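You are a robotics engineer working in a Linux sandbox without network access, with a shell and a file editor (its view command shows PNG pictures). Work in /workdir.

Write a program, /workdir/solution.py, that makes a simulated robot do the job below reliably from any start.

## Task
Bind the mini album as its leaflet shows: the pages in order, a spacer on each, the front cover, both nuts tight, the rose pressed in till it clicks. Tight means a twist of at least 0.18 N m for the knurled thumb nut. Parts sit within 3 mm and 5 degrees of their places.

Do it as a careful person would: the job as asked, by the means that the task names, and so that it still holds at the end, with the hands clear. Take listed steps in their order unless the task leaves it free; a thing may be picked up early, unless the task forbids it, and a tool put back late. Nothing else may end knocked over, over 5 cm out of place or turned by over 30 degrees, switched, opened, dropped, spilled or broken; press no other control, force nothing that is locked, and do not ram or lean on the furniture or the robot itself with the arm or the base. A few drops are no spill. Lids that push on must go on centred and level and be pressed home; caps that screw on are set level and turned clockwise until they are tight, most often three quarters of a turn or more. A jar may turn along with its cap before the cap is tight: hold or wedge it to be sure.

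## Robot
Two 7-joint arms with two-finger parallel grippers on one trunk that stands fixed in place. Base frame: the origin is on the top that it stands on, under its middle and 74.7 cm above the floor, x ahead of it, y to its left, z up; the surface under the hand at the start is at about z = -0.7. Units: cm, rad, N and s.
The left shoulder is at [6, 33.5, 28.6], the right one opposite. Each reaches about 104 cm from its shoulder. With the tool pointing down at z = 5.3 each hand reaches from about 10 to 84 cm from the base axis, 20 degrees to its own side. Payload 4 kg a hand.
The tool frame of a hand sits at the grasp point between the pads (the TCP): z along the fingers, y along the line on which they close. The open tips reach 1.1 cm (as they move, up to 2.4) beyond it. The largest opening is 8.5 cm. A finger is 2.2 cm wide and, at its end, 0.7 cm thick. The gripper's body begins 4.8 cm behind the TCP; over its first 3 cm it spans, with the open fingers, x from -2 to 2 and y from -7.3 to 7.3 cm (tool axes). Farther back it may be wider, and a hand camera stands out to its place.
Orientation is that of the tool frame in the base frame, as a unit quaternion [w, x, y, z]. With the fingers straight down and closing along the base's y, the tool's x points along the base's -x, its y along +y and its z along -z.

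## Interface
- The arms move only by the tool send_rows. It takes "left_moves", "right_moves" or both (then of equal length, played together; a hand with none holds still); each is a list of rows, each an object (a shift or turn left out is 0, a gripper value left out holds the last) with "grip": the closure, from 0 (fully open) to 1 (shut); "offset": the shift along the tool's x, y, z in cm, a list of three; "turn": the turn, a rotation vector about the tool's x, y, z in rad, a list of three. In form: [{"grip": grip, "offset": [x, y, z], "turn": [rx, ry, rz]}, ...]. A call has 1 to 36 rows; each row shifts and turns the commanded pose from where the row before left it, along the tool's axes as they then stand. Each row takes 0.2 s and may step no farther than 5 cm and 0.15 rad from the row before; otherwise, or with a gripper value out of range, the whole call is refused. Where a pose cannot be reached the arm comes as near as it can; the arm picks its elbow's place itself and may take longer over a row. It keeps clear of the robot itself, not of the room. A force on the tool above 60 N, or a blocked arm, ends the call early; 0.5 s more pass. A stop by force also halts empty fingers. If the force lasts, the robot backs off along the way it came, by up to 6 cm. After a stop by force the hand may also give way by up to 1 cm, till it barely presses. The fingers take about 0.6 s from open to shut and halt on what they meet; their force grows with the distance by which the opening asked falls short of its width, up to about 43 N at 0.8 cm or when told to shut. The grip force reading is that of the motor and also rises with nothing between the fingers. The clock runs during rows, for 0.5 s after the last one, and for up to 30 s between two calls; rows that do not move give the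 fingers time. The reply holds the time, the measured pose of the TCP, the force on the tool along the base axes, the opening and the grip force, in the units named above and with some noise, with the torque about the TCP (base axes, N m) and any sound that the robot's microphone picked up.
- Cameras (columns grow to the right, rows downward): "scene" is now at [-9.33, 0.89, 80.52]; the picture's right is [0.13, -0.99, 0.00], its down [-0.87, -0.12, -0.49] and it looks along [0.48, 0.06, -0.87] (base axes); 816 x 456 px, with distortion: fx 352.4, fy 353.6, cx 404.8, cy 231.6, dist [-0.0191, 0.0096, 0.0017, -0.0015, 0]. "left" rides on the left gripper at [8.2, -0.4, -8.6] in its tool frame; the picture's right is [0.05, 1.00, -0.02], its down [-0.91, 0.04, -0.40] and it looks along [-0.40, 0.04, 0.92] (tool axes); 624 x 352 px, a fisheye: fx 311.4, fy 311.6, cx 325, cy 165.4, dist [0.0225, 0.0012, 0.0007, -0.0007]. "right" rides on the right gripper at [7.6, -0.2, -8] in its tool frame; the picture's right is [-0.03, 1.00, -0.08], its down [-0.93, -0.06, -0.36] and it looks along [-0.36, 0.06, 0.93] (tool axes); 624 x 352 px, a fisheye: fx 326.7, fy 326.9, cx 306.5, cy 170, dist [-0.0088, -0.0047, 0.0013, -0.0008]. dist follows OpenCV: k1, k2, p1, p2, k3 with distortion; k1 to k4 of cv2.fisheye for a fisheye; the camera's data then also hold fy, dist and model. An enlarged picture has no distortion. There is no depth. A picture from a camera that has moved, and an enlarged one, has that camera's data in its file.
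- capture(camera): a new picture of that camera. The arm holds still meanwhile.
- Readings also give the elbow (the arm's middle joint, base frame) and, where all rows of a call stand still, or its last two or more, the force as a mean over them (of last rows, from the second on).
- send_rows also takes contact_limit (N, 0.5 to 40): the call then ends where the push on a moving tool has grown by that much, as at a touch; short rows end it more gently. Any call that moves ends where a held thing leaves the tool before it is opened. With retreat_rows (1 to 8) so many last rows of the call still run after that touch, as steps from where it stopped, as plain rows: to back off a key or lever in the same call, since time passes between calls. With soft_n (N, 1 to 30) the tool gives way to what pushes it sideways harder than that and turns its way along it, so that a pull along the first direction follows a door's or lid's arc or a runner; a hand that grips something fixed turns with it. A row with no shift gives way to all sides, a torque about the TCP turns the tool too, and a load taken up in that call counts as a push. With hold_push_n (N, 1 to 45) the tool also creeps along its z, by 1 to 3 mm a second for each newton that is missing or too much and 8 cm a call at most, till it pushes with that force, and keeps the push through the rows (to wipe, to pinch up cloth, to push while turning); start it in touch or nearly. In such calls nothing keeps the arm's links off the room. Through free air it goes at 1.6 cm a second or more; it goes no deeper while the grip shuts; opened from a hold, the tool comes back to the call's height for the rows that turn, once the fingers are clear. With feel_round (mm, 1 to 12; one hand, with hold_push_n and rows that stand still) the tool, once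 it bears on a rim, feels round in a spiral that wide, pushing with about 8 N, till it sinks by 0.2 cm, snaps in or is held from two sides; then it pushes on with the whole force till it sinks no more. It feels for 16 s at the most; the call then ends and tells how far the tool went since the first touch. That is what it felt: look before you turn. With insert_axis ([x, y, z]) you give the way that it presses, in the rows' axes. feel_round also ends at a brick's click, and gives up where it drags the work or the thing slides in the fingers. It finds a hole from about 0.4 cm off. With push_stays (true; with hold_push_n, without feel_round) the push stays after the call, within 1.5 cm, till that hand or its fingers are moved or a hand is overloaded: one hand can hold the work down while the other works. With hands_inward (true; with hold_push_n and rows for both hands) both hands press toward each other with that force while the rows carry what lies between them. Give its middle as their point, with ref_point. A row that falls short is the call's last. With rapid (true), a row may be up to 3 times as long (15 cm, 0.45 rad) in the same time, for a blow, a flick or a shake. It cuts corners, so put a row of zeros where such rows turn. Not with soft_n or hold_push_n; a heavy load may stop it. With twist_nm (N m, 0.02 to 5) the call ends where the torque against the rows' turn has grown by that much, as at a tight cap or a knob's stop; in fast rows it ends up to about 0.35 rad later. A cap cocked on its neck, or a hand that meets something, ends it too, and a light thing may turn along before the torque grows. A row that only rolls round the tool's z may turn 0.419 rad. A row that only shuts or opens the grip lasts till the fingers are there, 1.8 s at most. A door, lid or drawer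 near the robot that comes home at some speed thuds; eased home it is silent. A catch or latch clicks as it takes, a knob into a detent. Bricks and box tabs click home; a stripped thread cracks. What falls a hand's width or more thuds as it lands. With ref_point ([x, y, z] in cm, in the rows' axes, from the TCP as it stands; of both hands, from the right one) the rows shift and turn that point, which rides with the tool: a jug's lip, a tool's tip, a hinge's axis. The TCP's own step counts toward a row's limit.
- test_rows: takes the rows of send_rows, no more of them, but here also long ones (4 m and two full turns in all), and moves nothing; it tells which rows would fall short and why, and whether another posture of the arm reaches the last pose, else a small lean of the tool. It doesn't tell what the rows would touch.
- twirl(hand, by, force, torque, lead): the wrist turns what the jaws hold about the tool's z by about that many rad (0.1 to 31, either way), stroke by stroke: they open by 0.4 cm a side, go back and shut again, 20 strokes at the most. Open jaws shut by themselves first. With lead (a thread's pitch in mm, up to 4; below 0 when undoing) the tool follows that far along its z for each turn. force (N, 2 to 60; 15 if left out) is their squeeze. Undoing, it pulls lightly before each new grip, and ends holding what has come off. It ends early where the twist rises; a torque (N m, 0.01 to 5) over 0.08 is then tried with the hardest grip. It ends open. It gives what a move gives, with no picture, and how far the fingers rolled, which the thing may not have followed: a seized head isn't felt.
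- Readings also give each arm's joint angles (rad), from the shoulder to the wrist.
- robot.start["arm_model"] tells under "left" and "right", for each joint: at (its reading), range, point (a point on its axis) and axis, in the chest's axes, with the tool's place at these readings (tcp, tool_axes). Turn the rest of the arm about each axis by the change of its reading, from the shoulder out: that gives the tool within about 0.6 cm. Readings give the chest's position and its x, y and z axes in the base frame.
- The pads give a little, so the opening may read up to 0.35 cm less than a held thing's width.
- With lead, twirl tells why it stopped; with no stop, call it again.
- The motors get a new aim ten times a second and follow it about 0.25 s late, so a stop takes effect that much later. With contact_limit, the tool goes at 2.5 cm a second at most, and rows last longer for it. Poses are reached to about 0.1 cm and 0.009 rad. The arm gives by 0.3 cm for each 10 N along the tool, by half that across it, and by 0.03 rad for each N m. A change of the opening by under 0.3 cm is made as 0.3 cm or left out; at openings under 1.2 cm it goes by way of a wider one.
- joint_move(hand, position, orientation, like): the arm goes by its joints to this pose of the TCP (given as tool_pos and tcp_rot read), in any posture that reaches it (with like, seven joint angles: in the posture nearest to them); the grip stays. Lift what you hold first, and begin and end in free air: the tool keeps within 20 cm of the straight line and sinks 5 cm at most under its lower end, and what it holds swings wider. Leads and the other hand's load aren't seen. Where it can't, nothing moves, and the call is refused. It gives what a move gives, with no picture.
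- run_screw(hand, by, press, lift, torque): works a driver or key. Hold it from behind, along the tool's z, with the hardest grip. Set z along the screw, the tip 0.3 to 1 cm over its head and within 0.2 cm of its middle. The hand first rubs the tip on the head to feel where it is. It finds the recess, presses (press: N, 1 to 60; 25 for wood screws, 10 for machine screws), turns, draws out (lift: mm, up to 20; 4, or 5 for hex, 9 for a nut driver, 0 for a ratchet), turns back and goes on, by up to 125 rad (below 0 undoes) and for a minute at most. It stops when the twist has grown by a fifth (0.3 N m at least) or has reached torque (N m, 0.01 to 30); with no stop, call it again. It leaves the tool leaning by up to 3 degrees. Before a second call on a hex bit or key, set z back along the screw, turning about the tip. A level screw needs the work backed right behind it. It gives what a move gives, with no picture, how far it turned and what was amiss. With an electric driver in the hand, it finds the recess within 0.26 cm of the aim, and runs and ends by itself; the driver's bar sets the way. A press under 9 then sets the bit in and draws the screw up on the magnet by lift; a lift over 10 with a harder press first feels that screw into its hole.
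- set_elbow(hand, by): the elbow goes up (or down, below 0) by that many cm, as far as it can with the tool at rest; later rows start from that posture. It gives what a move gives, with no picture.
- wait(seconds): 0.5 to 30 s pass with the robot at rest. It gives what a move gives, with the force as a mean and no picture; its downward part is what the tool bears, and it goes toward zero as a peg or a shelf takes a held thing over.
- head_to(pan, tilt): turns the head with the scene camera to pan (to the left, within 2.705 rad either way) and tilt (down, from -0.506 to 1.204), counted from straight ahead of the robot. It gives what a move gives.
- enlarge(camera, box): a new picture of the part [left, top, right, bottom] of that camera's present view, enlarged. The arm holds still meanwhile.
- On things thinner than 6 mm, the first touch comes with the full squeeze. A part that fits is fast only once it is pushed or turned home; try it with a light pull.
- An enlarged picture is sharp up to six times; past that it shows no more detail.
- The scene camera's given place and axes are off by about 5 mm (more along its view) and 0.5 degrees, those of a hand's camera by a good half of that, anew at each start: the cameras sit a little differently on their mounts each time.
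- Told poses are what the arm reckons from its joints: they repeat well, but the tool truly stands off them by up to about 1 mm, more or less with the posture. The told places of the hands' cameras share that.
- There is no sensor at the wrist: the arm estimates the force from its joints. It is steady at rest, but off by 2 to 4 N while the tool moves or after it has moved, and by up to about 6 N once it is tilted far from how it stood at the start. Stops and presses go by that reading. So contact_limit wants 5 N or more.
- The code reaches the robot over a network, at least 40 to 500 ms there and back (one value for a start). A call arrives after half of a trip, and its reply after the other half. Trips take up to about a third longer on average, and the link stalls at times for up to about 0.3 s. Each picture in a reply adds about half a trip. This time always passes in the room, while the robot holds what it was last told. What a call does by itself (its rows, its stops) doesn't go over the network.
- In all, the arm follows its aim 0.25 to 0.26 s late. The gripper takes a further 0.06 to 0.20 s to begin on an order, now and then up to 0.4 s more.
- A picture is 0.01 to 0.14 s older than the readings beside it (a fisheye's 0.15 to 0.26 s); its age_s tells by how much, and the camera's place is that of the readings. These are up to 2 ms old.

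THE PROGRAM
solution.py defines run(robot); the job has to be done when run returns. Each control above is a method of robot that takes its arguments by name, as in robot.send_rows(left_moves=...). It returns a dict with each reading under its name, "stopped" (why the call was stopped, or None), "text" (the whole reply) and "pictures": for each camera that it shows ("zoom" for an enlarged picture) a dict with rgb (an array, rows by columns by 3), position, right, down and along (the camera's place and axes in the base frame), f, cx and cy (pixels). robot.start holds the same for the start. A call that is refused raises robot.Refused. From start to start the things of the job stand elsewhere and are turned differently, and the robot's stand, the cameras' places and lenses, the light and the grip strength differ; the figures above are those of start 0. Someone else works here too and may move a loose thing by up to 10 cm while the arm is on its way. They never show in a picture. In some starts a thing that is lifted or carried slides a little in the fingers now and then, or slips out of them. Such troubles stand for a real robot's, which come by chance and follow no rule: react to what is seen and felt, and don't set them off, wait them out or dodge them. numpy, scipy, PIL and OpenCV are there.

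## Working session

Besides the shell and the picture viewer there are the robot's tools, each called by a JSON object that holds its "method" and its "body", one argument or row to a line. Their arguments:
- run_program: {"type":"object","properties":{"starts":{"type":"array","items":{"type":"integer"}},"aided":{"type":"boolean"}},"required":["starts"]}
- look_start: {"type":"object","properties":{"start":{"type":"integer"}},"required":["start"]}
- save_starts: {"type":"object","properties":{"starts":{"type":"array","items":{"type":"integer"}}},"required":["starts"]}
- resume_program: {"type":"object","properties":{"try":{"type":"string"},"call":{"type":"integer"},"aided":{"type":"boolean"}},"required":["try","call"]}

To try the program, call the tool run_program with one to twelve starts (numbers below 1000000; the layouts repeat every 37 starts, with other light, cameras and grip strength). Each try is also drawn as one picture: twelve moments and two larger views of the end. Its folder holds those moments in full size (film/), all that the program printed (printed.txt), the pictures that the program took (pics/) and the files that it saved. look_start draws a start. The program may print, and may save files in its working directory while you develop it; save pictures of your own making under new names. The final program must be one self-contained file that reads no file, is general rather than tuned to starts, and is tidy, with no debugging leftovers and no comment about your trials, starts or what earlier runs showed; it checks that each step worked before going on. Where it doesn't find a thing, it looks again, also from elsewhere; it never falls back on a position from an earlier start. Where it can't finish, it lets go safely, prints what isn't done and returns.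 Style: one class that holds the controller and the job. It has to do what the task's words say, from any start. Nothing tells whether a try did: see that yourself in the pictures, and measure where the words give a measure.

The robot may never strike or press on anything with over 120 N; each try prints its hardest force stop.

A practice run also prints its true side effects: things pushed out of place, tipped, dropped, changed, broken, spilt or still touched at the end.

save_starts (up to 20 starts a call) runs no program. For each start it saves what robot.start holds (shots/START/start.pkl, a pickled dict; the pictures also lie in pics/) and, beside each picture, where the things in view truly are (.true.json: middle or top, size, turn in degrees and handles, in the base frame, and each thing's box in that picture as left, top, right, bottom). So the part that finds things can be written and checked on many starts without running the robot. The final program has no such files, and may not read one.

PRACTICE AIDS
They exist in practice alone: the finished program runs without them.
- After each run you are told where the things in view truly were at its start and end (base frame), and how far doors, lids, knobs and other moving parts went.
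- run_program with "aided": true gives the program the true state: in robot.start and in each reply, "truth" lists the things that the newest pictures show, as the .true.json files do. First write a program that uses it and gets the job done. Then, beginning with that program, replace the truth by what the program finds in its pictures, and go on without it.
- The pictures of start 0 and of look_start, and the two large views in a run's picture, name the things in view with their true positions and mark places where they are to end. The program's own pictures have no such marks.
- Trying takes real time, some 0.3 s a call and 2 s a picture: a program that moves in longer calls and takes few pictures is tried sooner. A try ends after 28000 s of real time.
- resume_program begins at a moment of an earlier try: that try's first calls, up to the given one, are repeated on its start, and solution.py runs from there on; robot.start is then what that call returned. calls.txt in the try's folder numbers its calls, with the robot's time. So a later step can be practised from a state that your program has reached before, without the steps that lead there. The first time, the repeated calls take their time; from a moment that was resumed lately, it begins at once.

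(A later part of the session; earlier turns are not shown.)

```bash
cd /workdir && cat src/d_draw.py src/e_find.py
```

```text
# ---------------------------------------------------------------- drawings of the parts
# An edge point is a row of: its place, the edge's direction, and on which side the surface is
# brighter when seen from above (1: to the left, -1: to the right, 0: either).

def line(start, end, bright=0, step=0.3):
    start, end = np.array(start, float), np.array(end, float)
    count = max(2, int(length(end - start) / step + 0.43))
    points = start + (np.arange(count)[:, None] + 0.5) / count * (end - start)
    return np.hstack([points, np.tile([*(end - start) / length(end - start), bright], (count, 1))])


def ring(middle, radius, count, bright=0):
    angles = np.linspace(0, 2 * np.pi, count, endpoint=False)
    outward = np.stack([np.cos(angles), np.sin(angles), 0 * angles], 1)
    return np.hstack([middle + radius * outward, np.cross([0, 0, 1], outward), np.full((count, 1), bright)])


def oblong(x0, x1, y0, y1, z, bright=0, corner=0.1):
    return np.vstack([line((x0 + corner, y0, z), (x1 - corner, y0, z), bright),
                      line((x1, y0 + corner, z), (x1, y1 - corner, z), bright),
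                      line((x1 - corner, y1, z), (x0 + corner, y1, z), bright),
                      line((x0, y1 - corner, z), (x0, y0 + corner, z), bright)])


def facing(edges, eye):
    """Which points of an outline lie on a wall that is turned towards the eye."""
    return (np.cross(edges[:, 3:6], [0, 0, 1]) * (eye - edges[:, :3])).sum(1) > 0


def flanks(middle, radius, z0, z1, eye, step):
    """The two upright outlines of a standing cylinder."""
    towards = eye[:2] - middle[:2]
    half = np.arccos(radius / max(length(towards), radius))
    angles = np.arctan2(towards[1], towards[0]) + np.array([half, -half])
    feet = middle[:2] + radius * np.stack([np.cos(angles), np.sin(angles)], 1)
    return np.vstack([line((*foot, z0), (*foot, z1), step=step) for foot in feet])


def not_behind(edges, middle, radius, top, eye):
    """The edge points that a standing cylinder doesn't hide."""
    rays = eye - edges[:, :3]
    shares = np.clip((top - edges[:, 2]) / rays[:, 2], 0, 1)
    nearest = ((middle[:2] - edges[:, :2]) * rays[:, :2]).sum(1) / (length(rays[:, :2]) ** 2 + 1e-9)
    passing = edges[:, :2] + np.clip(nearest, 0, shares)[:, None] * rays[:, :2]
    return edges[length(passing - middle[:2]) > radius]


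# The drawings have their origin on the part's top face, midway between the holes; x runs along
# the spine and y from the fore edge to the spine. One measured scale applies to all of them.
HOLES = np.array([[-3.234, 0, 0], [3.234, 0, 0]])
POST_HEIGHT = 6.32
ORNAMENT = np.array([-0.28, -5.55, 0])
BEZEL = np.array([-0.74, -6.48, 0])
BEZEL_HEIGHT = 0.82


def draw_card(half_spine, fore_edge, back_edge, eye):
    outline = oblong(-half_spine, half_spine, fore_edge, back_edge, 0)
    holes = np.vstack([ring(hole, 0.345, 16) for hole in HOLES])
    return np.vstack([outline[~facing(outline, eye)], holes[facing(holes, eye)]])


def draw_page(eye):
    printed = [oblong(2.636, 4.176, -10.779, -2.218, 0, 1, 0.35), oblong(-4.009, 2.161, -10.777, -6.479, 0, 1),
               *(ring((-3.424, -2.651 - 0.832 * i, 0), 0.235, 8, 1) for i in range(4))]
    return not_behind(np.vstack([draw_card(4.885, -11.456, 1.101, eye), *printed]), ORNAMENT, 1.8, 0.8, eye)


def draw_cover(eye):
    border = [oblong(-4.46, 4.445, -10.955, -2.035, 0, 1, 0.4), oblong(-4.38, 4.365, -10.875, -2.115, 0, -1, 0.4)]
    rims = [ring(BEZEL + (0, 0, BEZEL_HEIGHT), radius, 30) for radius in (1.523, 1.847)]
    return np.vstack([draw_card(5.162, -11.715, 1.369, eye), *border, *rims])


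def draw_spacer(eye):
    return np.vstack([oblong(-4.887, 4.887, -1.011, 1.011, 0), *(ring(hole, 0.347, 16, -1) for hole in HOLES)])


def draw_nut(eye):
    foot = ring((0, 0, -0.8), 1.24, 32)
    return np.vstack([ring((0, 0, 0), 1.2, 48), ring((0, 0, 0), 0.308, 24, -1), foot[facing(foot, eye)]])


def draw_rose(eye):
    foot, petals = ring((0, 0, -1.38), 1.48, 60), ring((0, 0, 0), 1.43, 60)
    return np.vstack([foot[facing(foot, eye)], petals[~facing(petals, eye)],
                      flanks(np.zeros(2), 1.48, -1.38, -0.15, eye, 0.15)])


def draw_posts(eye):
    return np.vstack([edges for hole in HOLES
                      for edges in (ring(hole + (0, 0, POST_HEIGHT), 0.185, 16, 1),
                                    flanks(hole, 0.275, POST_HEIGHT - 1.1, POST_HEIGHT - 0.25, eye, 0.1))])


def draw_back(eye):
    dots = [ring((-3.164 + 1.251 * row, -10.453 + 1.251 * (column + row % 2 / 2), 0), 0.302, 8, -1)
            for row in range(6) for column in range(8 - row % 2)]
    paper = np.vstack([oblong(-4.64, 4.64, -11.214, -1.198, 0, 1), *dots])
    for hole in HOLES:
        paper = not_behind(paper, hole, 0.4, POST_HEIGHT, eye)
    return np.vstack([paper, draw_posts(eye), oblong(-5.162, 5.162, -11.715, 1.369, 0)])


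def part_kind(draw, middle, half, thickness=0.0, grip=(0, 0, 0), width=0.0, symmetry=1, swatches=()):
    """'half' spans its top face about 'middle'; the fingertips go to 'grip', where it is 'width'
    wide; 'symmetry' is how many turns look alike (0: all); its colour shows at 'swatches'."""
    return SimpleNamespace(draw=draw, middle=np.array(middle, float), half=np.array(half), thickness=thickness,
                           grip=np.array(grip, float), width=width, symmetry=symmetry,
                           swatches=np.array([(x, y, 0) for x, y, *_ in swatches]))


SPINE_STRIP = [(x, y) for x in np.linspace(-2.2, 2.2, 5) for y in (0.3, -0.5, -1.3)]
PAGE = part_kind(draw_page, (0, -5.18, 0), (4.89, 6.28), 0.185, ORNAMENT + (0, 0, 0.13), 3.1, 1, SPINE_STRIP)
COVER = part_kind(draw_cover, (0, -5.18, 0), (5.16, 6.54), 0.32, BEZEL + (0, 0, 0.13), 3.7, 1, SPINE_STRIP)
SPACER = part_kind(draw_spacer, (0, 0, 0), (4.89, 1.01), 0.79, (0, 0, -0.64), 2.02, 2,
                   [(x, y) for x in (-4.2, -2.2, -1.6, 1.6, 2.2, 4.2) for y in (-0.4, 0.4)])
NUT = part_kind(draw_nut, (0, 0, 0), (1.24, 1.24), 1.11, (0, 0, -0.8), 2.4, 0, ring((0, 0, 0), 0.75, 10))
ROSE = part_kind(draw_rose, (0, 0, 0), (1.48, 1.48), 1.38, (0, 0, -0.7), 2.96, 0, ring((0, 0, 0), 0.9, 10))
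BACK = part_kind(draw_back, (0, -5.18, 0), (5.16, 6.54), 0.3, swatches=SPINE_STRIP[::3] + SPINE_STRIP[1::3])
POSTS = part_kind(draw_posts, (0, 0, POST_HEIGHT), (3.6, 0.4))

# Each thing's kind, and its colour: hue and leeway in degrees, least saturation.
THINGS = {"red page": (PAGE, 352, 18, 0.4), "orange page": (PAGE, 28, 18, 0.4), "green page": (PAGE, 105, 40, 0.3),
          "blue page": (PAGE, 210, 30, 0.3), "purple page": (PAGE, 282, 40, 0.2),
          "front cover": (COVER, 170, 45, 0.1), "back cover": (BACK, 170, 45, 0.1),
          "spacer": (SPACER, 30, 25, 0.15), "nut": (NUT, 42, 30, 0.3), "rose": (ROSE, 345, 30, 0.2)}
PAGES = [name for name, (kind, *_) in THINGS.items() if kind is PAGE]


# ---------------------------------------------------------------- finding parts

def visible_edges(view, kind, pose, scale, hidden=None):
    edges = kind.draw(apply(inverse(pose), view.pose[:3, 3]) / scale)
    edges[:, :3] *= scale
    return edges if hidden is None else edges[~hidden(apply(pose, edges[:, :3]))]


def has_colour(view, name, pose, scale):
    kind, wanted, leeway, least = THINGS[name]
    colours = sample(view.rgb, project(view, apply(pose, scale * kind.swatches))[None])[0]
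    hue, saturation = hue_and_saturation(colours)
    return np.mean((np.abs((hue - wanted + 180) % 360 - 180) < leeway) & (saturation > least)) > 0.45


def match(view, kind, guess, scale, reach, swing):
    """Poses in the guess's plane, within 'reach' and 'swing' of it, at which the drawing lies
    on edges of the picture; the likeliest first."""
    cell = 0.08 if kind.symmetry == 0 else 0.14
    plane = guess @ frame(scale * kind.middle)
    margin = scale * length(kind.half) + 1
    flat = np.log(flattened(view, plane, np.add(reach, margin), cell) + 30)
    slopes = cv2.Sobel(flat, -1, 0, 1, scale=1 / 8) + 1j * cv2.Sobel(flat, -1, 1, 0, scale=1 / 8)
    field = (slopes ** 2).sum(2) / ((np.abs(slopes) ** 2).sum(2) + 0.08 ** 2)
    field = cv2.GaussianBlur(np.dstack([field.real, field.imag]), (0, 0), 1.0)
    size = int(margin / cell)
    step = 0.3 / length(kind.half)
    swing = min(swing, np.pi / kind.symmetry) if kind.symmetry else 0
    eye = apply(inverse(plane), view.pose[:3, 3])
    best = best_yaw = -1
    for yaw in step * np.arange(-round(swing / step), round(swing / step) + 1):
        local = yawed(yaw) @ frame(-scale * kind.middle)
        edges = visible_edges(view, kind, plane @ local, scale)
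        ends = apply(local, np.stack([edges[:, :3], edges[:, :3] + 0.01 * edges[:, 3:6]]))
        ends = eye[:2] + (ends[..., :2] - eye[:2]) * eye[2] / (eye[2] - ends[..., 2:])
        double = 2 * np.arctan2(*(ends[1] - ends[0]).T[::-1])
        cells = np.clip(np.round(ends[0] / cell).astype(int), -size, size) + size
        stencil = np.zeros((2 * size + 1, 2 * size + 1, 2), np.float32)
        np.add.at(stencil, tuple(cells.T), -np.stack([np.cos(double), np.sin(double)], 1) / len(edges))
        score = cv2.matchTemplate(field, stencil, cv2.TM_CCORR)
        best_yaw = np.where(score > best, yaw, best_yaw)
        best = np.maximum(score, best)
    peaks = np.argwhere((best == cv2.dilate(best, np.ones((11, 11)))) & (best > 0.15))
    for peak in sorted(peaks, key=lambda place: -best[tuple(place)]):
        shift = (peak - (np.array(best.shape) - 1) / 2) * cell
        yield plane @ frame((*shift, 0), (0, 0, best_yaw[tuple(peak)])) @ frame(-scale * kind.middle)


def fit(view, kind, pose, scale, play, spans=(0.3, 0.2, 0.1, 0.05), hidden=None):
    """Moves the drawing onto the picture's edges. 'play' is how far it may be off: sideways, in
    height, in tilt and in yaw. Gives the pose and the share of the drawing that was found."""
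    weights = 1 / np.array(play)[[0, 0, 1, 2, 2, 3]]
    middle = scale * kind.middle

    def moved(change):
        return pose @ frame(middle + change[:3], change[3:]) @ frame(-middle)

    def misses(change):
        return ((project(view, apply(moved(change), edges[:, :3])) - pixels) * across).sum(1)

    def cost(change):
        ratio = misses(change) * (strength > 0) / slack
        return np.concatenate([np.sign(ratio) * np.sqrt(np.log1p(ratio ** 2)), weights * change])

    change = np.zeros(6)
    for span in spans:
        edges = visible_edges(view, kind, moved(change), scale, hidden)
        if len(edges) < 12:
            return pose, 0.0
        pixels, across, strength = find_edges(view, moved(change), edges, span)
        slack = max(0.6, 0.3 * span * view.focal[0] / apart(view.pose, pose @ frame(middle)))
        change = least_squares(cost, change, method="lm", max_nfev=150).x
    return moved(change), np.mean((strength > 0) & (np.abs(misses(change)) < 1.5 * slack))


def find(view, name, guess, scale, reach, swing, play, hidden=None, most=1, least=0.5):
    """Where the picture shows things of that name near the guess; the surest first."""
    kind = THINGS[name][0]
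    likely = (pose for pose in match(view, kind, guess, scale, reach, swing) if has_colour(view, name, pose, scale))
    fits = [fit(view, kind, pose, scale, play, hidden=hidden) for pose in islice(likely, 2 * most + 1)]
    found = []
    for pose, share in sorted(fits, key=lambda pair: -pair[1]):
        if share >= least and all(apart(pose, other) > 1.8 for other in found):
            found.append(pose)
    return found[:most]
```

```bash
cd /workdir && cat dev/lib.py dev/x1.py && tail -n 70 solution.py
```

```text
import sys,time,glob; sys.path.insert(0,'/workdir/dev')
from cam import truth,start,pickle,matframe
exec(''.join(open(f).read() for f in sorted(glob.glob('/workdir/src/[a-z]_*.py'))))
np.set_printoptions(precision=3,suppress=True,linewidth=170)
def true_album(s):
    c,R,sc=matframe(s%37); M=frame(c); M[:3,:3]=R; return M@frame((-1.85*sc,0,0.3)),sc
def tile(ims,cols):
    H=max(i.shape[0] for i in ims);W=max(i.shape[1] for i in ims); M=np.zeros((-(-len(ims)//cols)*H,cols*W,3),np.uint8)
    for k,i in enumerate(ims): M[k//cols*H:k//cols*H+i.shape[0],k%cols*W:k%cols*W+i.shape[1]]=np.clip(i,0,255)
    cv2.imwrite('/workdir/dev/a.png',M[:,:,::-1])
import pickle
np.set_printoptions(precision=3,suppress=True,linewidth=170)
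def extra(r):
    return [l for l in r['text'].split('\n') if not l.startswith(('left_','right_','chest','head','time_s')) and 'joints allow' not in l]
class X:
    def __init__(s,robot):
        s.robot=robot; s.now=dict(robot.start); d=robot.start
        chest=frame(d['chest position']); chest[:3,:3]=np.array(d['chest axes']).T
        s.chain={h:arm_chain(d['arm_model'][h],chest) for h in HANDS}
        s.aim={h:s.tool(h) for h in HANDS}; s.store=[]
        s.T=d['truth']
        g=lambda n:np.array([t for t in s.T if t['name'].startswith(n)][0]['centre'])
        dd=g('blue')-g('green'); a=np.arctan2(dd[1],dd[0])-np.pi/2; s.sc=np.linalg.norm(dd)/51.8
        s.mat=frame(g('orange'),(0,0,a))@frame(np.array([-6.45,-18.1,-1.2])*s.sc)
    def tool(s,h):
        T=frame(s.now[h+'_tool_pos']); T[:3,:3]=Rotation.from_quat(np.roll(s.now[h+'_tcp_rot'],-1)).as_matrix(); return T
    def q(s,h): return np.array(s.now[h+'_joint angles'])
    def call(s,n,**k):
        r=getattr(s.robot,n)(**k); s.now.update(r)
        if extra(r) and n!='enlarge': print(n,extra(r))
        return r
    def clear(s,b):
        m=apply(inverse(s.mat),b); return 57.5-np.abs(m[...,1])-BALL_RADII
    def jm(s,h,T=None,q=None):
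        if q is None:
            J,c=solve_postures(s.chain[h],[T]*3,first_guesses(s.chain[h],T)+[s.q(h)],s.clear)
            c=c+0.3*np.abs(J-s.q(h)).sum(1); q=J[np.argmin(c)]; assert np.isfinite(c.min())
        else: T=forward(s.chain[h],q)[0][0]
        t=s.now['time_s']; q0=s.q(h)
        s.call('joint_move',hand=h,position=T[:3,3].tolist(),orientation=np.roll(Rotation.from_matrix(T[:3,:3]).as_quat(),1).tolist(),like=list(map(float,q)))
        s.aim[h]=T
        0 and print('jm',h,'dq',round(np.abs(q-q0).max(),2),'dt',round(s.now['time_s']-t,1),'qerr',s.q(h)-q,s.err(h))
    def err(s,h):
        T=s.tool(h); return T[:3,3]-s.aim[h][:3,3], turn_of(T@inverse(s.aim[h]))
    def slide(s,h,T,step=3,still=0,**k):
        A=s.aim[h]; rv=turn_of(inverse(A)@T); n=int(max(1,np.ceil(apart(A,T)/step),np.ceil(length(rv)/0.12)))
        rows=[{'offset':((A@frame(turn=rv*i/n))[:3,:3].T@(T-A)[:3,3]/n).tolist(),'turn':(rv/n).tolist()} for i in range(n)]+[{}]*still
        r=s.call('send_rows',**{h+'_moves':rows},**k)
        s.aim[h]=s.tool(h) if r['stopped'] else T
        return r
    def grip(s,h,g):
        r=s.call('send_rows',**{h+'_moves':[{'grip':g}]}); print('grip',g,r[h+'_width'],r[h+'_grip_force'],r['time_s'])
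    def shot(s,name,h,box=None):
        s.call('wait',seconds=0.5)
        r=s.call('enlarge',camera=h,box=box) if box else s.call('capture',camera=h)
        s.store.append((name,h,r['pictures']['zoom' if box else h],s.tool(h) if h in HANDS else None))
    def done(s): pickle.dump(s.store,open('store.pkl','wb'))
    """Where the picture shows things of that name near the guess; the surest first."""
    kind = THINGS[name][0]
    likely = (pose for pose in match(view, kind, guess, scale, reach, swing) if has_colour(view, name, pose, scale))
    fits = [fit(view, kind, pose, scale, play, hidden=hidden) for pose in islice(likely, 2 * most + 1)]
    found = []
    for pose, share in sorted(fits, key=lambda pair: -pair[1]):
        if share >= least and all(apart(pose, other) > 1.8 for other in found):
            found.append(pose)
    return found[:most]


import pickle
np.set_printoptions(precision=3,suppress=True,linewidth=170)
def extra(r):
    return [l for l in r['text'].split('\n') if not l.startswith(('left_','right_','chest','head','time_s')) and 'joints allow' not in l]
class X:
    def __init__(s,robot):
        s.robot=robot; s.now=dict(robot.start); d=robot.start
        chest=frame(d['chest position']); chest[:3,:3]=np.array(d['chest axes']).T
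        s.chain={h:arm_chain(d['arm_model'][h],chest) for h in HANDS}
        s.aim={h:s.tool(h) for h in HANDS}; s.store=[]
        s.T=d['truth']
        g=lambda n:np.array([t for t in s.T if t['name'].startswith(n)][0]['centre'])
        dd=g('blue')-g('green'); a=np.arctan2(dd[1],dd[0])-np.pi/2; s.sc=np.linalg.norm(dd)/51.8
        s.mat=frame(g('orange'),(0,0,a))@frame(np.array([-6.45,-18.1,-1.2])*s.sc)
    def tool(s,h):
        T=frame(s.now[h+'_tool_pos']); T[:3,:3]=Rotation.from_quat(np.roll(s.now[h+'_tcp_rot'],-1)).as_matrix(); return T
    def q(s,h): return np.array(s.now[h+'_joint angles'])
    def call(s,n,**k):
        r=getattr(s.robot,n)(**k); s.now.update(r)
        if extra(r) and n!='enlarge': print(n,extra(r))
        return r
    def clear(s,b):
        m=apply(inverse(s.mat),b); return 57.5-np.abs(m[...,1])-BALL_RADII
    def jm(s,h,T=None,q=None):
        if q is None:
            J,c=solve_postures(s.chain[h],[T]*3,first_guesses(s.chain[h],T)+[s.q(h)],s.clear)
            c=c+0.3*np.abs(J-s.q(h)).sum(1); q=J[np.argmin(c)]; assert np.isfinite(c.min())
        else: T=forward(s.chain[h],q)[0][0]
        t=s.now['time_s']; q0=s.q(h)
        s.call('joint_move',hand=h,position=T[:3,3].tolist(),orientation=np.roll(Rotation.from_matrix(T[:3,:3]).as_quat(),1).tolist(),like=list(map(float,q)))
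        s.aim[h]=T
        0 and print('jm',h,'dq',round(np.abs(q-q0).max(),2),'dt',round(s.now['time_s']-t,1),'qerr',s.q(h)-q,s.err(h))
    def err(s,h):
        T=s.tool(h); return T[:3,3]-s.aim[h][:3,3], turn_of(T@inverse(s.aim[h]))
    def slide(s,h,T,step=3,still=0,**k):
        A=s.aim[h]; rv=turn_of(inverse(A)@T); n=int(max(1,np.ceil(apart(A,T)/step),np.ceil(length(rv)/0.12)))
        rows=[{'offset':((A@frame(turn=rv*i/n))[:3,:3].T@(T-A)[:3,3]/n).tolist(),'turn':(rv/n).tolist()} for i in range(n)]+[{}]*still
        r=s.call('send_rows',**{h+'_moves':rows},**k)
        s.aim[h]=s.tool(h) if r['stopped'] else T
        return r
    def grip(s,h,g):
        r=s.call('send_rows',**{h+'_moves':[{'grip':g}]}); print('grip',g,r[h+'_width'],r[h+'_grip_force'],r['time_s'])
    def shot(s,name,h,box=None):
        s.call('wait',seconds=0.5)
        r=s.call('enlarge',camera=h,box=box) if box else s.call('capture',camera=h)
        s.store.append((name,h,r['pictures']['zoom' if box else h],s.tool(h) if h in HANDS else None))
    def done(s): pickle.dump(s.store,open('store.pkl','wb'))
def run(robot):
    x=X(robot)
    for h in HANDS:
        x.jm(h,q=np.array([0.2,0,0,1.25,0,1.7,np.clip(x.q(h)[6],-2.5,2.5)]))
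    v=view_of(robot.start['pictures']['scene'])
    def z(name,P):
        uv=project(v,P); lo=np.maximum(uv.min(0),0); hi=np.minimum(uv.max(0),[816,456])
        r=x.call('enlarge',camera='scene',box=[int(a) for a in (*lo,*hi)]); x.store.append((name,'scene',r['pictures']['zoom'],None))
    M=x.mat@frame((-1.85,0,0))
    for y in (-30,0,30): z('tile',apply(M,[(a,y+b,0) for a in(-14,16) for b in(-22,22)]))
    z('leaf',apply(M,[(a,b,c) for a,c in((18,-1),(27,28)) for b in(0,48)]))
    x.done()
```

View /workdir/start0/pics/000_scene.png

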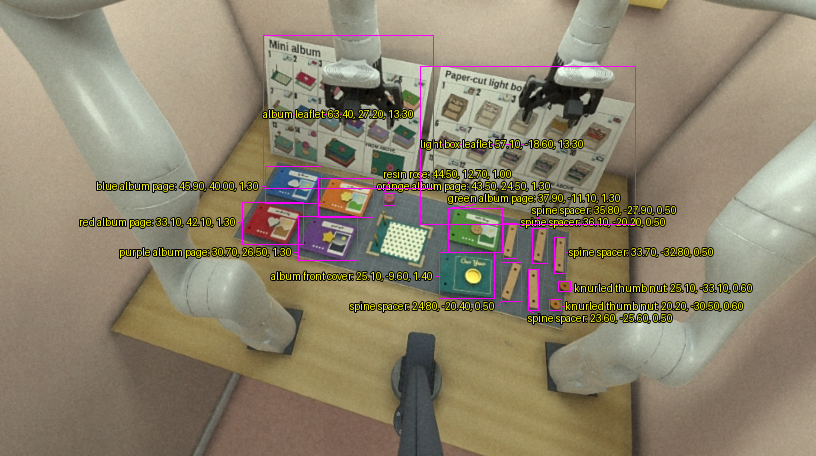

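{"method": "run_program", "body": {
  "starts": [3,5,9,13,21,30,31,19,1,28,29,0],
  "aided": true
}}

```text
start 3: the program ran to its end; ended at 6 s after 6 calls; force stops 0; side effects: none; picture: runs/009_start3/film.png
truly, at the start (base frame, cm): red album page middle [21.6, 27.5, 1.1], turned -81.0 degrees; spine spacer middle [44.5, -34.3, 0.3], turned 97.0 degrees; orange album page middle [36.9, 14.0, 1.1], turned -81.0 degrees; spine spacer middle [44.7, -39.0, 0.3], turned 92.0 degrees; green album page middle [42.7, -21.7, 1.1], turned -81.0 degrees; spine spacer middle [44.9, -44.2, 0.3], turned 98.0 degrees; blue album page middle [34.4, 29.6, 1.1], turned -81.0 degrees; spine spacer middle [31.7, -34.8, 0.3], turned 99.0 degrees; purple album page middle [24.1, 11.9, 1.1], turned -81.0 degrees; spine spacer middle [32.0, -39.7, 0.3], turned 104.0 degrees; album front cover middle [28.7, -24.5, 1.2], turned -71.0 degrees; knurled thumb nut middle [35.5, -47.4, 0.5], turned 44.0 degrees; knurled thumb nut middle [31.0, -45.7, 0.5], turned 77.0 degrees; resin rose middle [41.5, 3.0, 0.8], turned -81.0 degrees; album leaflet middle [54.6, 23.0, 12.9], turned -81.0 degrees; light box leaflet middle [63.3, -22.8, 12.9], turned -81.0 degrees
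truly, at the end (base frame, cm): red album page middle [21.6, 27.5, 1.1], turned -81.0 degrees; spine spacer middle [44.5, -34.3, 0.3], turned 97.0 degrees; orange album page middle [36.9, 14.0, 1.1], turned -81.0 degrees; spine spacer middle [44.7, -39.0, 0.3], turned 92.0 degrees; green album page middle [42.7, -21.7, 1.1], turned -81.0 degrees; spine spacer middle [44.9, -44.2, 0.3], turned 98.0 degrees; blue album page middle [34.4, 29.6, 1.1], turned -81.0 degrees; spine spacer middle [31.7, -34.8, 0.3], turned 99.0 degrees; purple album page middle [24.1, 11.9, 1.1], turned -81.0 degrees; spine spacer middle [32.0, -39.7, 0.3], turned 104.0 degrees; album front cover middle [28.7, -24.5, 1.2], turned -71.0 degrees; knurled thumb nut middle [35.5, -47.4, 0.5], turned 44.0 degrees; knurled thumb nut middle [31.0, -45.7, 0.5], turned 77.0 degrees; resin rose middle [41.5, 3.0, 0.8], turned -81.0 degrees; album leaflet middle [54.6, 23.0, 12.9], turned -81.0 degrees

start 5: the program ran to its end; ended at 6 s after 6 calls; force stops 0; side effects: none; picture: runs/009_start5/film.png
truly, at the start (base frame, cm): red album page middle [26.6, 43.5, 2.0], turned -94.0 degrees; spine spacer middle [35.5, -23.8, 1.1], turned -94.0 degrees; orange album page middle [39.2, 25.9, 2.0], turned -94.0 degrees; spine spacer middle [34.7, -27.9, 1.1], turned 86.0 degrees; green album page middle [36.6, -12.5, 2.0], turned -94.0 degrees; spine spacer middle [33.9, -33.6, 1.1], turned -98.0 degrees; blue album page middle [40.3, 42.6, 2.0], turned -94.0 degrees; spine spacer middle [20.0, -21.2, 1.1], turned -91.0 degrees; purple album page middle [25.4, 26.8, 2.0], turned -94.0 degrees; spine spacer middle [21.7, -27.3, 1.1], turned 60.0 degrees; album front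 cover middle [22.8, -11.5, 2.1], turned -94.0 degrees; knurled thumb nut middle [21.4, -35.3, 1.3], turned -136.0 degrees; knurled thumb nut middle [18.1, -32.9, 1.3], turned -140.0 degrees; resin rose middle [41.3, 13.4, 1.7], turned -94.0 degrees; light box leaflet middle [56.0, -17.1, 13.4], turned -94.0 degrees; album leaflet middle [58.6, 29.0, 13.4], turned -93.0 degrees
truly, at the end (base frame, cm): red album page middle [26.6, 43.5, 2.0], turned -94.0 degrees; spine spacer middle [35.5, -23.8, 1.1], turned -94.0 degrees; orange album page middle [39.2, 25.9, 2.0], turned -94.0 degrees; spine spacer middle [34.7, -27.9, 1.1], turned 86.0 degrees; green album page middle [36.6, -12.5, 2.0], turned -94.0 degrees; spine spacer middle [33.9, -33.6, 1.1], turned -98.0 degrees; blue album page middle [40.3, 42.6, 2.0], turned -94.0 degrees; spine spacer middle [20.0, -21.2, 1.1], turned -91.0 degrees; purple album page middle [25.4, 26.8, 2.0], turned -94.0 degrees; spine spacer middle [21.7, -27.3, 1.1], turned 60.0 degrees; album front cover middle [22.8, -11.5, 2.1], turned -94.0 degrees; knurled thumb nut middle [21.4, -35.3, 1.3], turned -136.0 degrees; knurled thumb nut middle [18.1, -32.9, 1.3], turned -140.0 degrees; resin rose middle [41.3, 13.4, 1.7], turned -94.0 degrees

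start 9: the program ran to its end; ended at 8 s after 6 calls; force stops 0; side effects: none; picture: runs/009_start9/film.png
truly, at the start (base frame, cm): red album page middle [20.1, 50.4, 1.9], turned -81.0 degrees; spine spacer middle [43.4, -8.8, 1.1], turned 94.0 degrees; orange album page middle [35.5, 36.7, 1.9], turned -81.0 degrees; spine spacer middle [45.1, -16.0, 1.1], turned -70.0 degrees; green album page middle [41.2, 0.4, 1.9], turned -81.0 degrees; spine spacer middle [45.3, -21.8, 1.1], turned 82.0 degrees; blue album page middle [33.1, 52.5, 1.9], turned -81.0 degrees; spine spacer middle [28.0, -14.5, 1.1], turned -86.0 degrees; purple album page middle [22.5, 34.6, 1.9], turned -81.0 degrees; spine spacer middle [31.5, -17.6, 1.1], turned 97.0 degrees; album front cover middle [28.2, -1.6, 2.0], turned -81.0 degrees; knurled thumb nut middle [36.1, -23.0, 1.2], turned 19.0 degrees; knurled thumb nut middle [29.6, -22.0, 1.2], turned -65.0 degrees; resin rose middle [40.1, 25.5, 1.6], turned -81.0 degrees; album leaflet middle [54.7, 43.8, 12.3], turned -81.0 degrees; light box leaflet middle [61.6, -0.6, 12.3], turned -81.0 degrees
truly, at the end (base frame, cm): red album page middle [20.1, 50.4, 1.9], turned -81.0 degrees; spine spacer middle [43.4, -8.8, 1.1], turned 94.0 degrees; orange album page middle [35.5, 36.7, 1.9], turned -81.0 degrees; spine spacer middle [45.1, -16.0, 1.1], turned -70.0 degrees; green album page middle [41.2, 0.4, 1.9], turned -81.0 degrees; spine spacer middle [45.3, -21.8, 1.1], turned 82.0 degrees; blue album page middle [33.1, 52.5, 1.9], turned -81.0 degrees; spine spacer middle [28.0, -14.5, 1.1], turned -86.0 degrees; purple album page middle [22.5, 34.6, 1.9], turned -81.0 degrees; spine spacer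 middle [31.5, -17.6, 1.1], turned 97.0 degrees; album front cover middle [28.2, -1.6, 2.0], turned -81.0 degrees; knurled thumb nut middle [36.1, -23.0, 1.2], turned 19.0 degrees; knurled thumb nut middle [29.6, -22.0, 1.2], turned -65.0 degrees; resin rose middle [40.1, 25.5, 1.6], turned -81.0 degrees

start 13: the program ran to its end; ended at 6 s after 6 calls; force stops 0; side effects: none; picture: runs/009_start13/film.png
truly, at the start (base frame, cm): red album page middle [24.4, 45.0, 1.0], turned -89.0 degrees; spine spacer middle [39.1, -16.7, 0.2], turned 80.0 degrees; orange album page middle [37.6, 29.3, 1.0], turned -89.0 degrees; spine spacer middle [38.9, -22.3, 0.2], turned -88.0 degrees; green album page middle [37.9, -7.1, 1.0], turned -89.0 degrees; spine spacer middle [39.1, -25.9, 0.2], turned -88.0 degrees; blue album page middle [37.4, 45.1, 1.0], turned -89.0 degrees; spine spacer middle [24.1, -18.8, 0.2], turned -86.0 degrees; purple album page middle [24.5, 29.2, 1.0], turned -89.0 degrees; spine spacer middle [23.1, -23.6, 0.2], turned -94.0 degrees; album front cover middle [24.9, -7.2, 1.1], turned -89.0 degrees; knurled thumb nut middle [25.1, -28.3, 0.3], turned 107.0 degrees; knurled thumb nut middle [20.2, -30.4, 0.3], turned 103.0 degrees; resin rose middle [40.5, 17.7, 0.7], turned -89.0 degrees; album leaflet middle [56.8, 38.3, 11.4], turned -92.0 degrees; light box leaflet middle [58.0, -11.2, 11.4], turned -89.0 degrees
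truly, at the end (base frame, cm): red album page middle [24.4, 45.0, 1.0], turned -89.0 degrees; spine spacer middle [39.1, -16.7, 0.2], turned 80.0 degrees; orange album page middle [37.6, 29.3, 1.0], turned -89.0 degrees; spine spacer middle [38.9, -22.3, 0.2], turned -88.0 degrees; green album page middle [37.9, -7.1, 1.0], turned -89.0 degrees; spine spacer middle [39.1, -25.9, 0.2], turned -88.0 degrees; blue album page middle [37.4, 45.1, 1.0], turned -89.0 degrees; spine spacer middle [24.1, -18.8, 0.2], turned -86.0 degrees; purple album page middle [24.5, 29.2, 1.0], turned -89.0 degrees; spine spacer middle [23.1, -23.6, 0.2], turned -94.0 degrees; album front cover middle [24.9, -7.2, 1.1], turned -89.0 degrees; knurled thumb nut middle [25.1, -28.3, 0.3], turned 107.0 degrees; knurled thumb nut middle [20.2, -30.4, 0.3], turned 103.0 degrees; resin rose middle [40.5, 17.7, 0.7], turned -89.0 degrees

start 21: the program ran to its end; ended at 9 s after 6 calls; force stops 0; side effects: none; picture: runs/009_start21/film.png
truly, at the start (base frame, cm): red album page middle [18.0, 47.3, 1.5], turned -81.0 degrees; spine spacer middle [39.8, -12.2, 0.7], turned -81.0 degrees; orange album page middle [33.3, 33.5, 1.5], turned -81.0 degrees; spine spacer middle [41.5, -18.5, 0.7], turned 89.0 degrees; green album page middle [38.7, -2.6, 1.5], turned -81.0 degrees; spine spacer middle [42.8, -23.9, 0.7], turned 104.0 degrees; blue album page middle [30.9, 49.2, 1.5], turned -81.0 degrees; spine spacer middle [25.5, -16.3, 0.7], turned 98.0 degrees; purple album page middle [20.3, 31.5, 1.5], turned -81.0 degrees; spine spacer middle [27.7, -21.4, 0.7], turned -87.0 degrees; album front cover middle [26.4, -5.1, 1.6], turned -82.0 degrees; knurled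 thumb nut middle [34.9, -26.1, 0.8], turned 163.0 degrees; knurled thumb nut middle [23.5, -26.3, 0.8], turned -70.0 degrees; resin rose middle [37.8, 22.3, 1.2], turned -81.0 degrees; light box leaflet middle [59.1, -3.9, 13.5], turned -81.0 degrees; album leaflet middle [52.4, 42.9, 13.5], turned -81.0 degrees
truly, at the end (base frame, cm): red album page middle [18.0, 47.3, 1.5], turned -81.0 degrees; spine spacer middle [39.8, -12.2, 0.7], turned -81.0 degrees; orange album page middle [33.3, 33.5, 1.5], turned -81.0 degrees; spine spacer middle [41.5, -18.5, 0.7], turned 89.0 degrees; green album page middle [38.7, -2.6, 1.5], turned -81.0 degrees; spine spacer middle [42.8, -23.9, 0.7], turned 104.0 degrees; blue album page middle [30.9, 49.2, 1.5], turned -81.0 degrees; spine spacer middle [25.5, -16.3, 0.7], turned 98.0 degrees; purple album page middle [20.3, 31.5, 1.5], turned -81.0 degrees; spine spacer middle [27.7, -21.4, 0.7], turned -87.0 degrees; album front cover middle [26.4, -5.1, 1.6], turned -82.0 degrees; knurled thumb nut middle [34.9, -26.1, 0.8], turned 163.0 degrees; knurled thumb nut middle [23.5, -26.3, 0.8], turned -70.0 degrees; resin rose middle [37.8, 22.3, 1.2], turned -81.0 degrees

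start 30: the program ran to its end; ended at 8 s after 6 calls; force stops 0; side effects: none; picture: runs/009_start30/film.png
truly, at the start (base frame, cm): red album page middle [36.5, 38.1, 1.7], turned -100.0 degrees; spine spacer middle [38.6, -29.3, 0.8], turned -76.0 degrees; orange album page middle [47.1, 19.5, 1.7], turned -100.0 degrees; spine spacer middle [40.0, -33.9, 0.8], turned -93.0 degrees; green album page middle [40.6, -17.8, 1.7], turned -100.0 degrees; spine spacer middle [36.5, -40.6, 0.8], turned 72.0 degrees; blue album page middle [49.9, 35.8, 1.7], turned -100.0 degrees; spine spacer middle [25.2, -27.0, 0.8], turned 80.0 degrees; purple album page middle [33.7, 21.8, 1.7], turned -100.0 degrees; spine spacer middle [24.3, -32.2, 0.8], turned -124.0 degrees; album front cover middle [27.2, -15.5, 1.8], turned -103.0 degrees; knurled thumb nut middle [28.8, -38.6, 1.0], turned -140.0 degrees; knurled thumb nut middle [20.6, -35.3, 1.0], turned 108.0 degrees; resin rose middle [47.9, 7.1, 1.3], turned -100.0 degrees; light box leaflet middle [59.5, -24.7, 13.4], turned -100.0 degrees; album leaflet middle [67.2, 19.7, 13.4], turned -100.0 degrees
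truly, at the end (base frame, cm): red album page middle [36.5, 38.1, 1.7], turned -100.0 degrees; spine spacer middle [38.6, -29.3, 0.8], turned -76.0 degrees; orange album page middle [47.1, 19.5, 1.7], turned -100.0 degrees; spine spacer middle [40.0, -33.9, 0.8], turned -93.0 degrees; green album page middle [40.6, -17.8, 1.7], turned -100.0 degrees; spine spacer middle [36.5, -40.6, 0.8], turned 72.0 degrees; blue album page middle [49.9, 35.8, 1.7], turned -100.0 degrees; spine spacer middle [25.2, -27.0, 0.8], turned 80.0 degrees; purple album page middle [33.7, 21.8, 1.7], turned -100.0 degrees; spine spacer middle [24.3, -32.2, 0.8], turned -124.0 degrees; album front cover middle [27.2, -15.5, 1.8], turned -103.0 degrees; knurled thumb nut middle [28.8, -38.6, 1.0], turned -140.0 degrees; knurled thumb nut middle [20.6, -35.3, 1.0], turned 108.0 degrees; resin rose middle [47.9, 7.1, 1.3], turned -100.0 degrees

start 31: the program ran to its end; ended at 7 s after 6 calls; force stops 0; side effects: none; picture: runs/009_start31/film.png
truly, at the start (base frame, cm): red album page middle [36.1, 37.6, 1.5], turned -100.0 degrees; spine spacer middle [38.7, -30.4, 0.7], turned 97.0 degrees; orange album page middle [46.7, 18.7, 1.5], turned -100.0 degrees; spine spacer middle [37.5, -36.4, 0.7], turned 90.0 degrees; green album page middle [39.8, -18.9, 1.5], turned -100.0 degrees; spine spacer middle [34.9, -41.6, 0.7], turned 80.0 degrees; blue album page middle [49.6, 35.2, 1.5], turned -100.0 degrees; spine spacer middle [25.5, -28.3, 0.7], turned 77.0 degrees; purple album page middle [33.1, 21.2, 1.5], turned -100.0 degrees; spine spacer middle [22.3, -31.8, 0.7], turned -110.0 degrees; album front cover middle [27.6, -16.7, 1.6], turned -103.0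 degrees; knurled thumb nut middle [26.0, -37.5, 0.8], turned -124.0 degrees; knurled thumb nut middle [16.8, -36.9, 0.8], turned 141.0 degrees; resin rose middle [47.4, 6.2, 1.2], turned -100.0 degrees; light box leaflet middle [58.6, -25.7, 13.0], turned -100.0 degrees; album leaflet middle [66.6, 18.6, 13.0], turned -100.0 degrees
truly, at the end (base frame, cm): red album page middle [36.1, 37.6, 1.5], turned -100.0 degrees; spine spacer middle [38.7, -30.4, 0.7], turned 97.0 degrees; orange album page middle [46.7, 18.7, 1.5], turned -100.0 degrees; spine spacer middle [37.5, -36.4, 0.7], turned 90.0 degrees; green album page middle [39.8, -18.9, 1.5], turned -100.0 degrees; spine spacer middle [34.9, -41.6, 0.7], turned 80.0 degrees; blue album page middle [49.6, 35.2, 1.5], turned -100.0 degrees; spine spacer middle [25.5, -28.3, 0.7], turned 77.0 degrees; purple album page middle [33.1, 21.2, 1.5], turned -100.0 degrees; spine spacer middle [22.3, -31.8, 0.7], turned -110.0 degrees; album front cover middle [27.6, -16.7, 1.6], turned -103.0 degrees; knurled thumb nut middle [26.0, -37.5, 0.8], turned -124.0 degrees; knurled thumb nut middle [16.8, -36.9, 0.8], turned 141.0 degrees; resin rose middle [47.4, 6.2, 1.2], turned -100.0 degrees

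start 19: the program ran to its end; ended at 8 s after 6 calls; force stops 0; side effects: none; picture: runs/009_start19/film.png
truly, at the start (base frame, cm): red album page middle [34.1, 40.5, 1.6], turned -100.0 degrees; spine spacer middle [38.2, -23.8, 0.8], turned 63.0 degrees; orange album page middle [44.2, 22.8, 1.6], turned -100.0 degrees; spine spacer middle [33.9, -29.3, 0.8], turned 87.0 degrees; green album page middle [38.1, -12.9, 1.6], turned -100.0 degrees; spine spacer middle [33.8, -34.2, 0.8], turned 92.0 degrees; blue album page middle [46.9, 38.3, 1.6], turned -100.0 degrees; spine spacer middle [23.4, -21.7, 0.8], turned 80.0 degrees; purple album page middle [31.4, 25.0, 1.6], turned -100.0 degrees; spine spacer middle [22.5, -26.7, 0.8], turned 85.0 degrees; album front cover middle [25.2, -10.7, 1.7], turned -100.0 degrees; knurled thumb nut middle [23.7, -30.6, 1.0], turned -31.0 degrees; knurled thumb nut middle [16.4, -29.6, 1.0], turned 108.0 degrees; resin rose middle [45.0, 10.9, 1.3], turned -100.0 degrees; light box leaflet middle [57.1, -20.6, 12.3], turned -100.0 degrees; album leaflet middle [63.6, 25.8, 12.3], turned -97.0 degrees
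truly, at the end (base frame, cm): red album page middle [34.1, 40.5, 1.6], turned -100.0 degrees; spine spacer middle [38.2, -23.8, 0.8], turned 63.0 degrees; orange album page middle [44.2, 22.8, 1.6], turned -100.0 degrees; spine spacer middle [33.9, -29.3, 0.8], turned 87.0 degrees; green album page middle [38.1, -12.9, 1.6], turned -100.0 degrees; spine spacer middle [33.8, -34.2, 0.8], turned 92.0 degrees; blue album page middle [46.9, 38.3, 1.6], turned -100.0 degrees; spine spacer middle [23.4, -21.7, 0.8], turned 80.0 degrees; purple album page middle [31.4, 25.0, 1.6], turned -100.0 degrees; spine spacer middle [22.5, -26.7, 0.8], turned 85.0 degrees; album front cover middle [25.2, -10.7, 1.7], turned -100.0 degrees; knurled thumb nut middle [23.7, -30.6, 1.0], turned -31.0 degrees; knurled thumb nut middle [16.4, -29.6, 1.0], turned 108.0 degrees; resin rose middle [45.0, 10.9, 1.3], turned -100.0 degrees

start 1: the program ran to its end; ended at 8 s after 6 calls; force stops 0; side effects: none; picture: runs/009_start1/film.png
truly, at the start (base frame, cm): red album page middle [32.3, 15.4, 1.3], turned -102.0 degrees; spine spacer middle [31.9, -50.7, 0.4], turned 100.0 degrees; orange album page middle [42.0, -3.2, 1.2], turned -102.0 degrees; spine spacer middle [30.8, -55.8, 0.4], turned 78.0 degrees; green album page middle [34.3, -39.5, 1.3], turned -102.0 degrees; spine spacer middle [31.3, -59.9, 0.4], turned 81.0 degrees; blue album page middle [45.3, 12.6, 1.3], turned -102.0 degrees; spine spacer middle [19.5, -49.1, 0.4], turned 70.0 degrees; purple album page middle [28.9, -0.4, 1.3], turned -102.0 degrees; spine spacer middle [15.7, -53.0, 0.4], turned 70.0 degrees; album front cover middle [21.3, -36.7, 1.3], turned -102.0 degrees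; knurled thumb nut middle [21.5, -57.9, 0.6], turned -34.0 degrees; knurled thumb nut middle [13.5, -56.6, 0.6], turned -37.0 degrees; resin rose middle [42.3, -15.4, 0.9], turned -102.0 degrees; album leaflet middle [61.8, -2.9, 13.1], turned -101.0 degrees; album work board middle [31.6, -20.0, 0.0], turned -102.0 degrees
truly, at the end (base frame, cm): red album page middle [32.3, 15.4, 1.3], turned -102.0 degrees; spine spacer middle [31.9, -50.7, 0.4], turned 100.0 degrees; orange album page middle [42.0, -3.2, 1.2], turned -102.0 degrees; spine spacer middle [30.8, -55.8, 0.4], turned 78.0 degrees; green album page middle [34.3, -39.5, 1.3], turned -102.0 degrees; spine spacer middle [31.3, -59.9, 0.4], turned 81.0 degrees; blue album page middle [45.3, 12.6, 1.3], turned -102.0 degrees; spine spacer middle [19.5, -49.1, 0.4], turned 70.0 degrees; purple album page middle [28.9, -0.4, 1.3], turned -102.0 degrees; spine spacer middle [15.7, -53.0, 0.4], turned 70.0 degrees; album front cover middle [21.3, -36.7, 1.3], turned -102.0 degrees; knurled thumb nut middle [21.5, -57.9, 0.6], turned -34.0 degrees; knurled thumb nut middle [13.5, -56.6, 0.6], turned -37.0 degrees; resin rose middle [42.3, -15.4, 0.9], turned -102.0 degrees

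start 28: the program ran to its end; ended at 6 s after 6 calls; force stops 0; side effects: none; picture: runs/009_start28/film.png
truly, at the start (base frame, cm): red album page middle [17.1, 47.9, 1.2], turned -82.0 degrees; spine spacer middle [40.6, -14.3, 0.3], turned 91.0 degrees; orange album page middle [32.9, 33.4, 1.2], turned -82.0 degrees; spine spacer middle [39.6, -21.2, 0.3], turned 100.0 degrees; green album page middle [38.3, -4.1, 1.2], turned -82.0 degrees; spine spacer middle [40.0, -27.8, 0.3], turned -73.0 degrees; blue album page middle [30.6, 49.8, 1.2], turned -82.0 degrees; spine spacer middle [24.7, -18.5, 0.3], turned 110.0 degrees; purple album page middle [19.5, 31.5, 1.2], turned -82.0 degrees; spine spacer middle [27.2, -22.9, 0.3], turned 98.0 degrees; album front cover middle [24.8, -6.0, 1.3], turned -82.0 degrees; knurled thumb nut middle [30.0, -27.0, 0.5], turned 76.0 degrees; knurled thumb nut middle [25.5, -28.9, 0.5], turned 46.0 degrees; resin rose middle [37.6, 21.8, 0.8], turned -82.0 degrees; album leaflet middle [51.5, 39.7, 11.7], turned -82.0 degrees; light box leaflet middle [58.4, -4.8, 11.7], turned -82.0 degrees
truly, at the end (base frame, cm): red album page middle [17.1, 47.9, 1.2], turned -82.0 degrees; spine spacer middle [40.6, -14.3, 0.3], turned 91.0 degrees; orange album page middle [32.9, 33.4, 1.2], turned -82.0 degrees; spine spacer middle [39.6, -21.2, 0.3], turned 100.0 degrees; green album page middle [38.3, -4.1, 1.2], turned -82.0 degrees; spine spacer middle [40.0, -27.8, 0.3], turned -73.0 degrees; blue album page middle [30.6, 49.8, 1.2], turned -82.0 degrees; spine spacer middle [24.7, -18.5, 0.3], turned 110.0 degrees; purple album page middle [19.5, 31.5, 1.2], turned -82.0 degrees; spine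 spacer middle [27.2, -22.9, 0.3], turned 98.0 degrees; album front cover middle [24.8, -6.0, 1.3], turned -82.0 degrees; knurled thumb nut middle [30.0, -27.0, 0.5], turned 76.0 degrees; knurled thumb nut middle [25.5, -28.9, 0.5], turned 46.0 degrees; resin rose middle [37.6, 21.8, 0.8], turned -82.0 degrees

start 29: the program ran to its end; ended at 7 s after 6 calls; force stops 0; side effects: none; picture: runs/009_start29/film.png
truly, at the start (base frame, cm): red album page middle [22.7, 29.4, 1.2], turned -85.0 degrees; spine spacer middle [41.2, -34.8, 0.4], turned 96.0 degrees; orange album page middle [37.6, 14.4, 1.2], turned -85.0 degrees; spine spacer middle [42.3, -38.6, 0.4], turned -86.0 degrees; green album page middle [41.0, -22.8, 1.2], turned -85.0 degrees; spine spacer middle [42.5, -43.9, 0.4], turned -85.0 degrees; blue album page middle [36.0, 30.6, 1.2], turned -85.0 degrees; spine spacer middle [27.2, -36.7, 0.4], turned 94.0 degrees; purple album page middle [24.2, 13.2, 1.2], turned -85.0 degrees; spine spacer middle [29.3, -40.7, 0.4], turned 95.0 degrees; album front cover middle [26.1, -25.6, 1.3], turned 171.0 degrees; knurled thumb nut middle [30.3, -45.9, 0.5], turned -107.0 degrees; knurled thumb nut middle [24.6, -47.5, 0.5], turned -25.0 degrees; resin rose middle [41.5, 2.8, 0.9], turned -85.0 degrees; album leaflet middle [56.2, 24.1, 12.0], turned -85.0 degrees; light box leaflet middle [61.2, -24.7, 12.0], turned -85.0 degrees
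truly, at the end (base frame, cm): red album page middle [22.7, 29.4, 1.2], turned -85.0 degrees; spine spacer middle [41.2, -34.8, 0.4], turned 96.0 degrees; orange album page middle [37.6, 14.4, 1.2], turned -85.0 degrees; spine spacer middle [42.3, -38.6, 0.4], turned -86.0 degrees; green album page middle [41.0, -22.8, 1.2], turned -85.0 degrees; spine spacer middle [42.5, -43.9, 0.4], turned -85.0 degrees; blue album page middle [36.0, 30.6, 1.2], turned -85.0 degrees; spine spacer middle [27.2, -36.7, 0.4], turned 94.0 degrees; purple album page middle [24.2, 13.2, 1.2], turned -85.0 degrees; spine spacer middle [29.3, -40.7, 0.4], turned 95.0 degrees; album front cover middle [26.1, -25.6, 1.3], turned 171.0 degrees; knurled thumb nut middle [30.3, -45.9, 0.5], turned -107.0 degrees; knurled thumb nut middle [24.6, -47.5, 0.5], turned -25.0 degrees; resin rose middle [41.5, 2.8, 0.9], turned -85.0 degrees

start 0: the program ran to its end; ended at 8 s after 6 calls; force stops 0; side effects: none; picture: runs/009_start0/film.png
truly, at the start (base frame, cm): red album page middle [33.1, 42.1, 1.3], turned -99.0 degrees; spine spacer middle [36.1, -20.2, 0.5], turned 79.0 degrees; orange album page middle [43.5, 24.5, 1.3], turned -99.0 degrees; spine spacer middle [35.8, -27.9, 0.5], turned 79.0 degrees; green album page middle [37.9, -11.1, 1.3], turned -99.0 degrees; spine spacer middle [33.7, -32.8, 0.5], turned 82.0 degrees; blue album page middle [45.9, 40.0, 1.3], turned -99.0 degrees; spine spacer middle [24.8, -20.4, 0.5], turned -108.0 degrees; purple album page middle [30.7, 26.5, 1.3], turned -99.0 degrees; spine spacer middle [23.6, -25.6, 0.5], turned 88.0 degrees; album front cover middle [25.1, -9.6, 1.4], turned -90.0 degrees; knurled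 thumb nut middle [25.1, -33.1, 0.6], turned -128.0 degrees; knurled thumb nut middle [20.2, -30.5, 0.6], turned 24.0 degrees; resin rose middle [44.5, 12.7, 1.0], turned -99.0 degrees; light box leaflet middle [57.1, -18.6, 13.3], turned -99.0 degrees; album leaflet middle [63.4, 27.2, 13.3], turned -99.0 degrees
truly, at the end (base frame, cm): red album page middle [33.1, 42.1, 1.3], turned -99.0 degrees; spine spacer middle [36.1, -20.2, 0.5], turned 79.0 degrees; orange album page middle [43.5, 24.5, 1.3], turned -99.0 degrees; spine spacer middle [35.8, -27.9, 0.5], turned 79.0 degrees; green album page middle [37.9, -11.1, 1.3], turned -99.0 degrees; spine spacer middle [33.7, -32.8, 0.5], turned 82.0 degrees; blue album page middle [45.9, 40.0, 1.3], turned -99.0 degrees; spine spacer middle [24.8, -20.4, 0.5], turned -108.0 degrees; purple album page middle [30.7, 26.5, 1.3], turned -99.0 degrees; spine spacer middle [23.6, -25.6, 0.5], turned 88.0 degrees; album front cover middle [25.1, -9.6, 1.4], turned -90.0 degrees; knurled thumb nut middle [25.1, -33.1, 0.6], turned -128.0 degrees; knurled thumb nut middle [20.2, -30.5, 0.6], turned 24.0 degrees; resin rose middle [44.5, 12.7, 1.0], turned -99.0 degrees
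```

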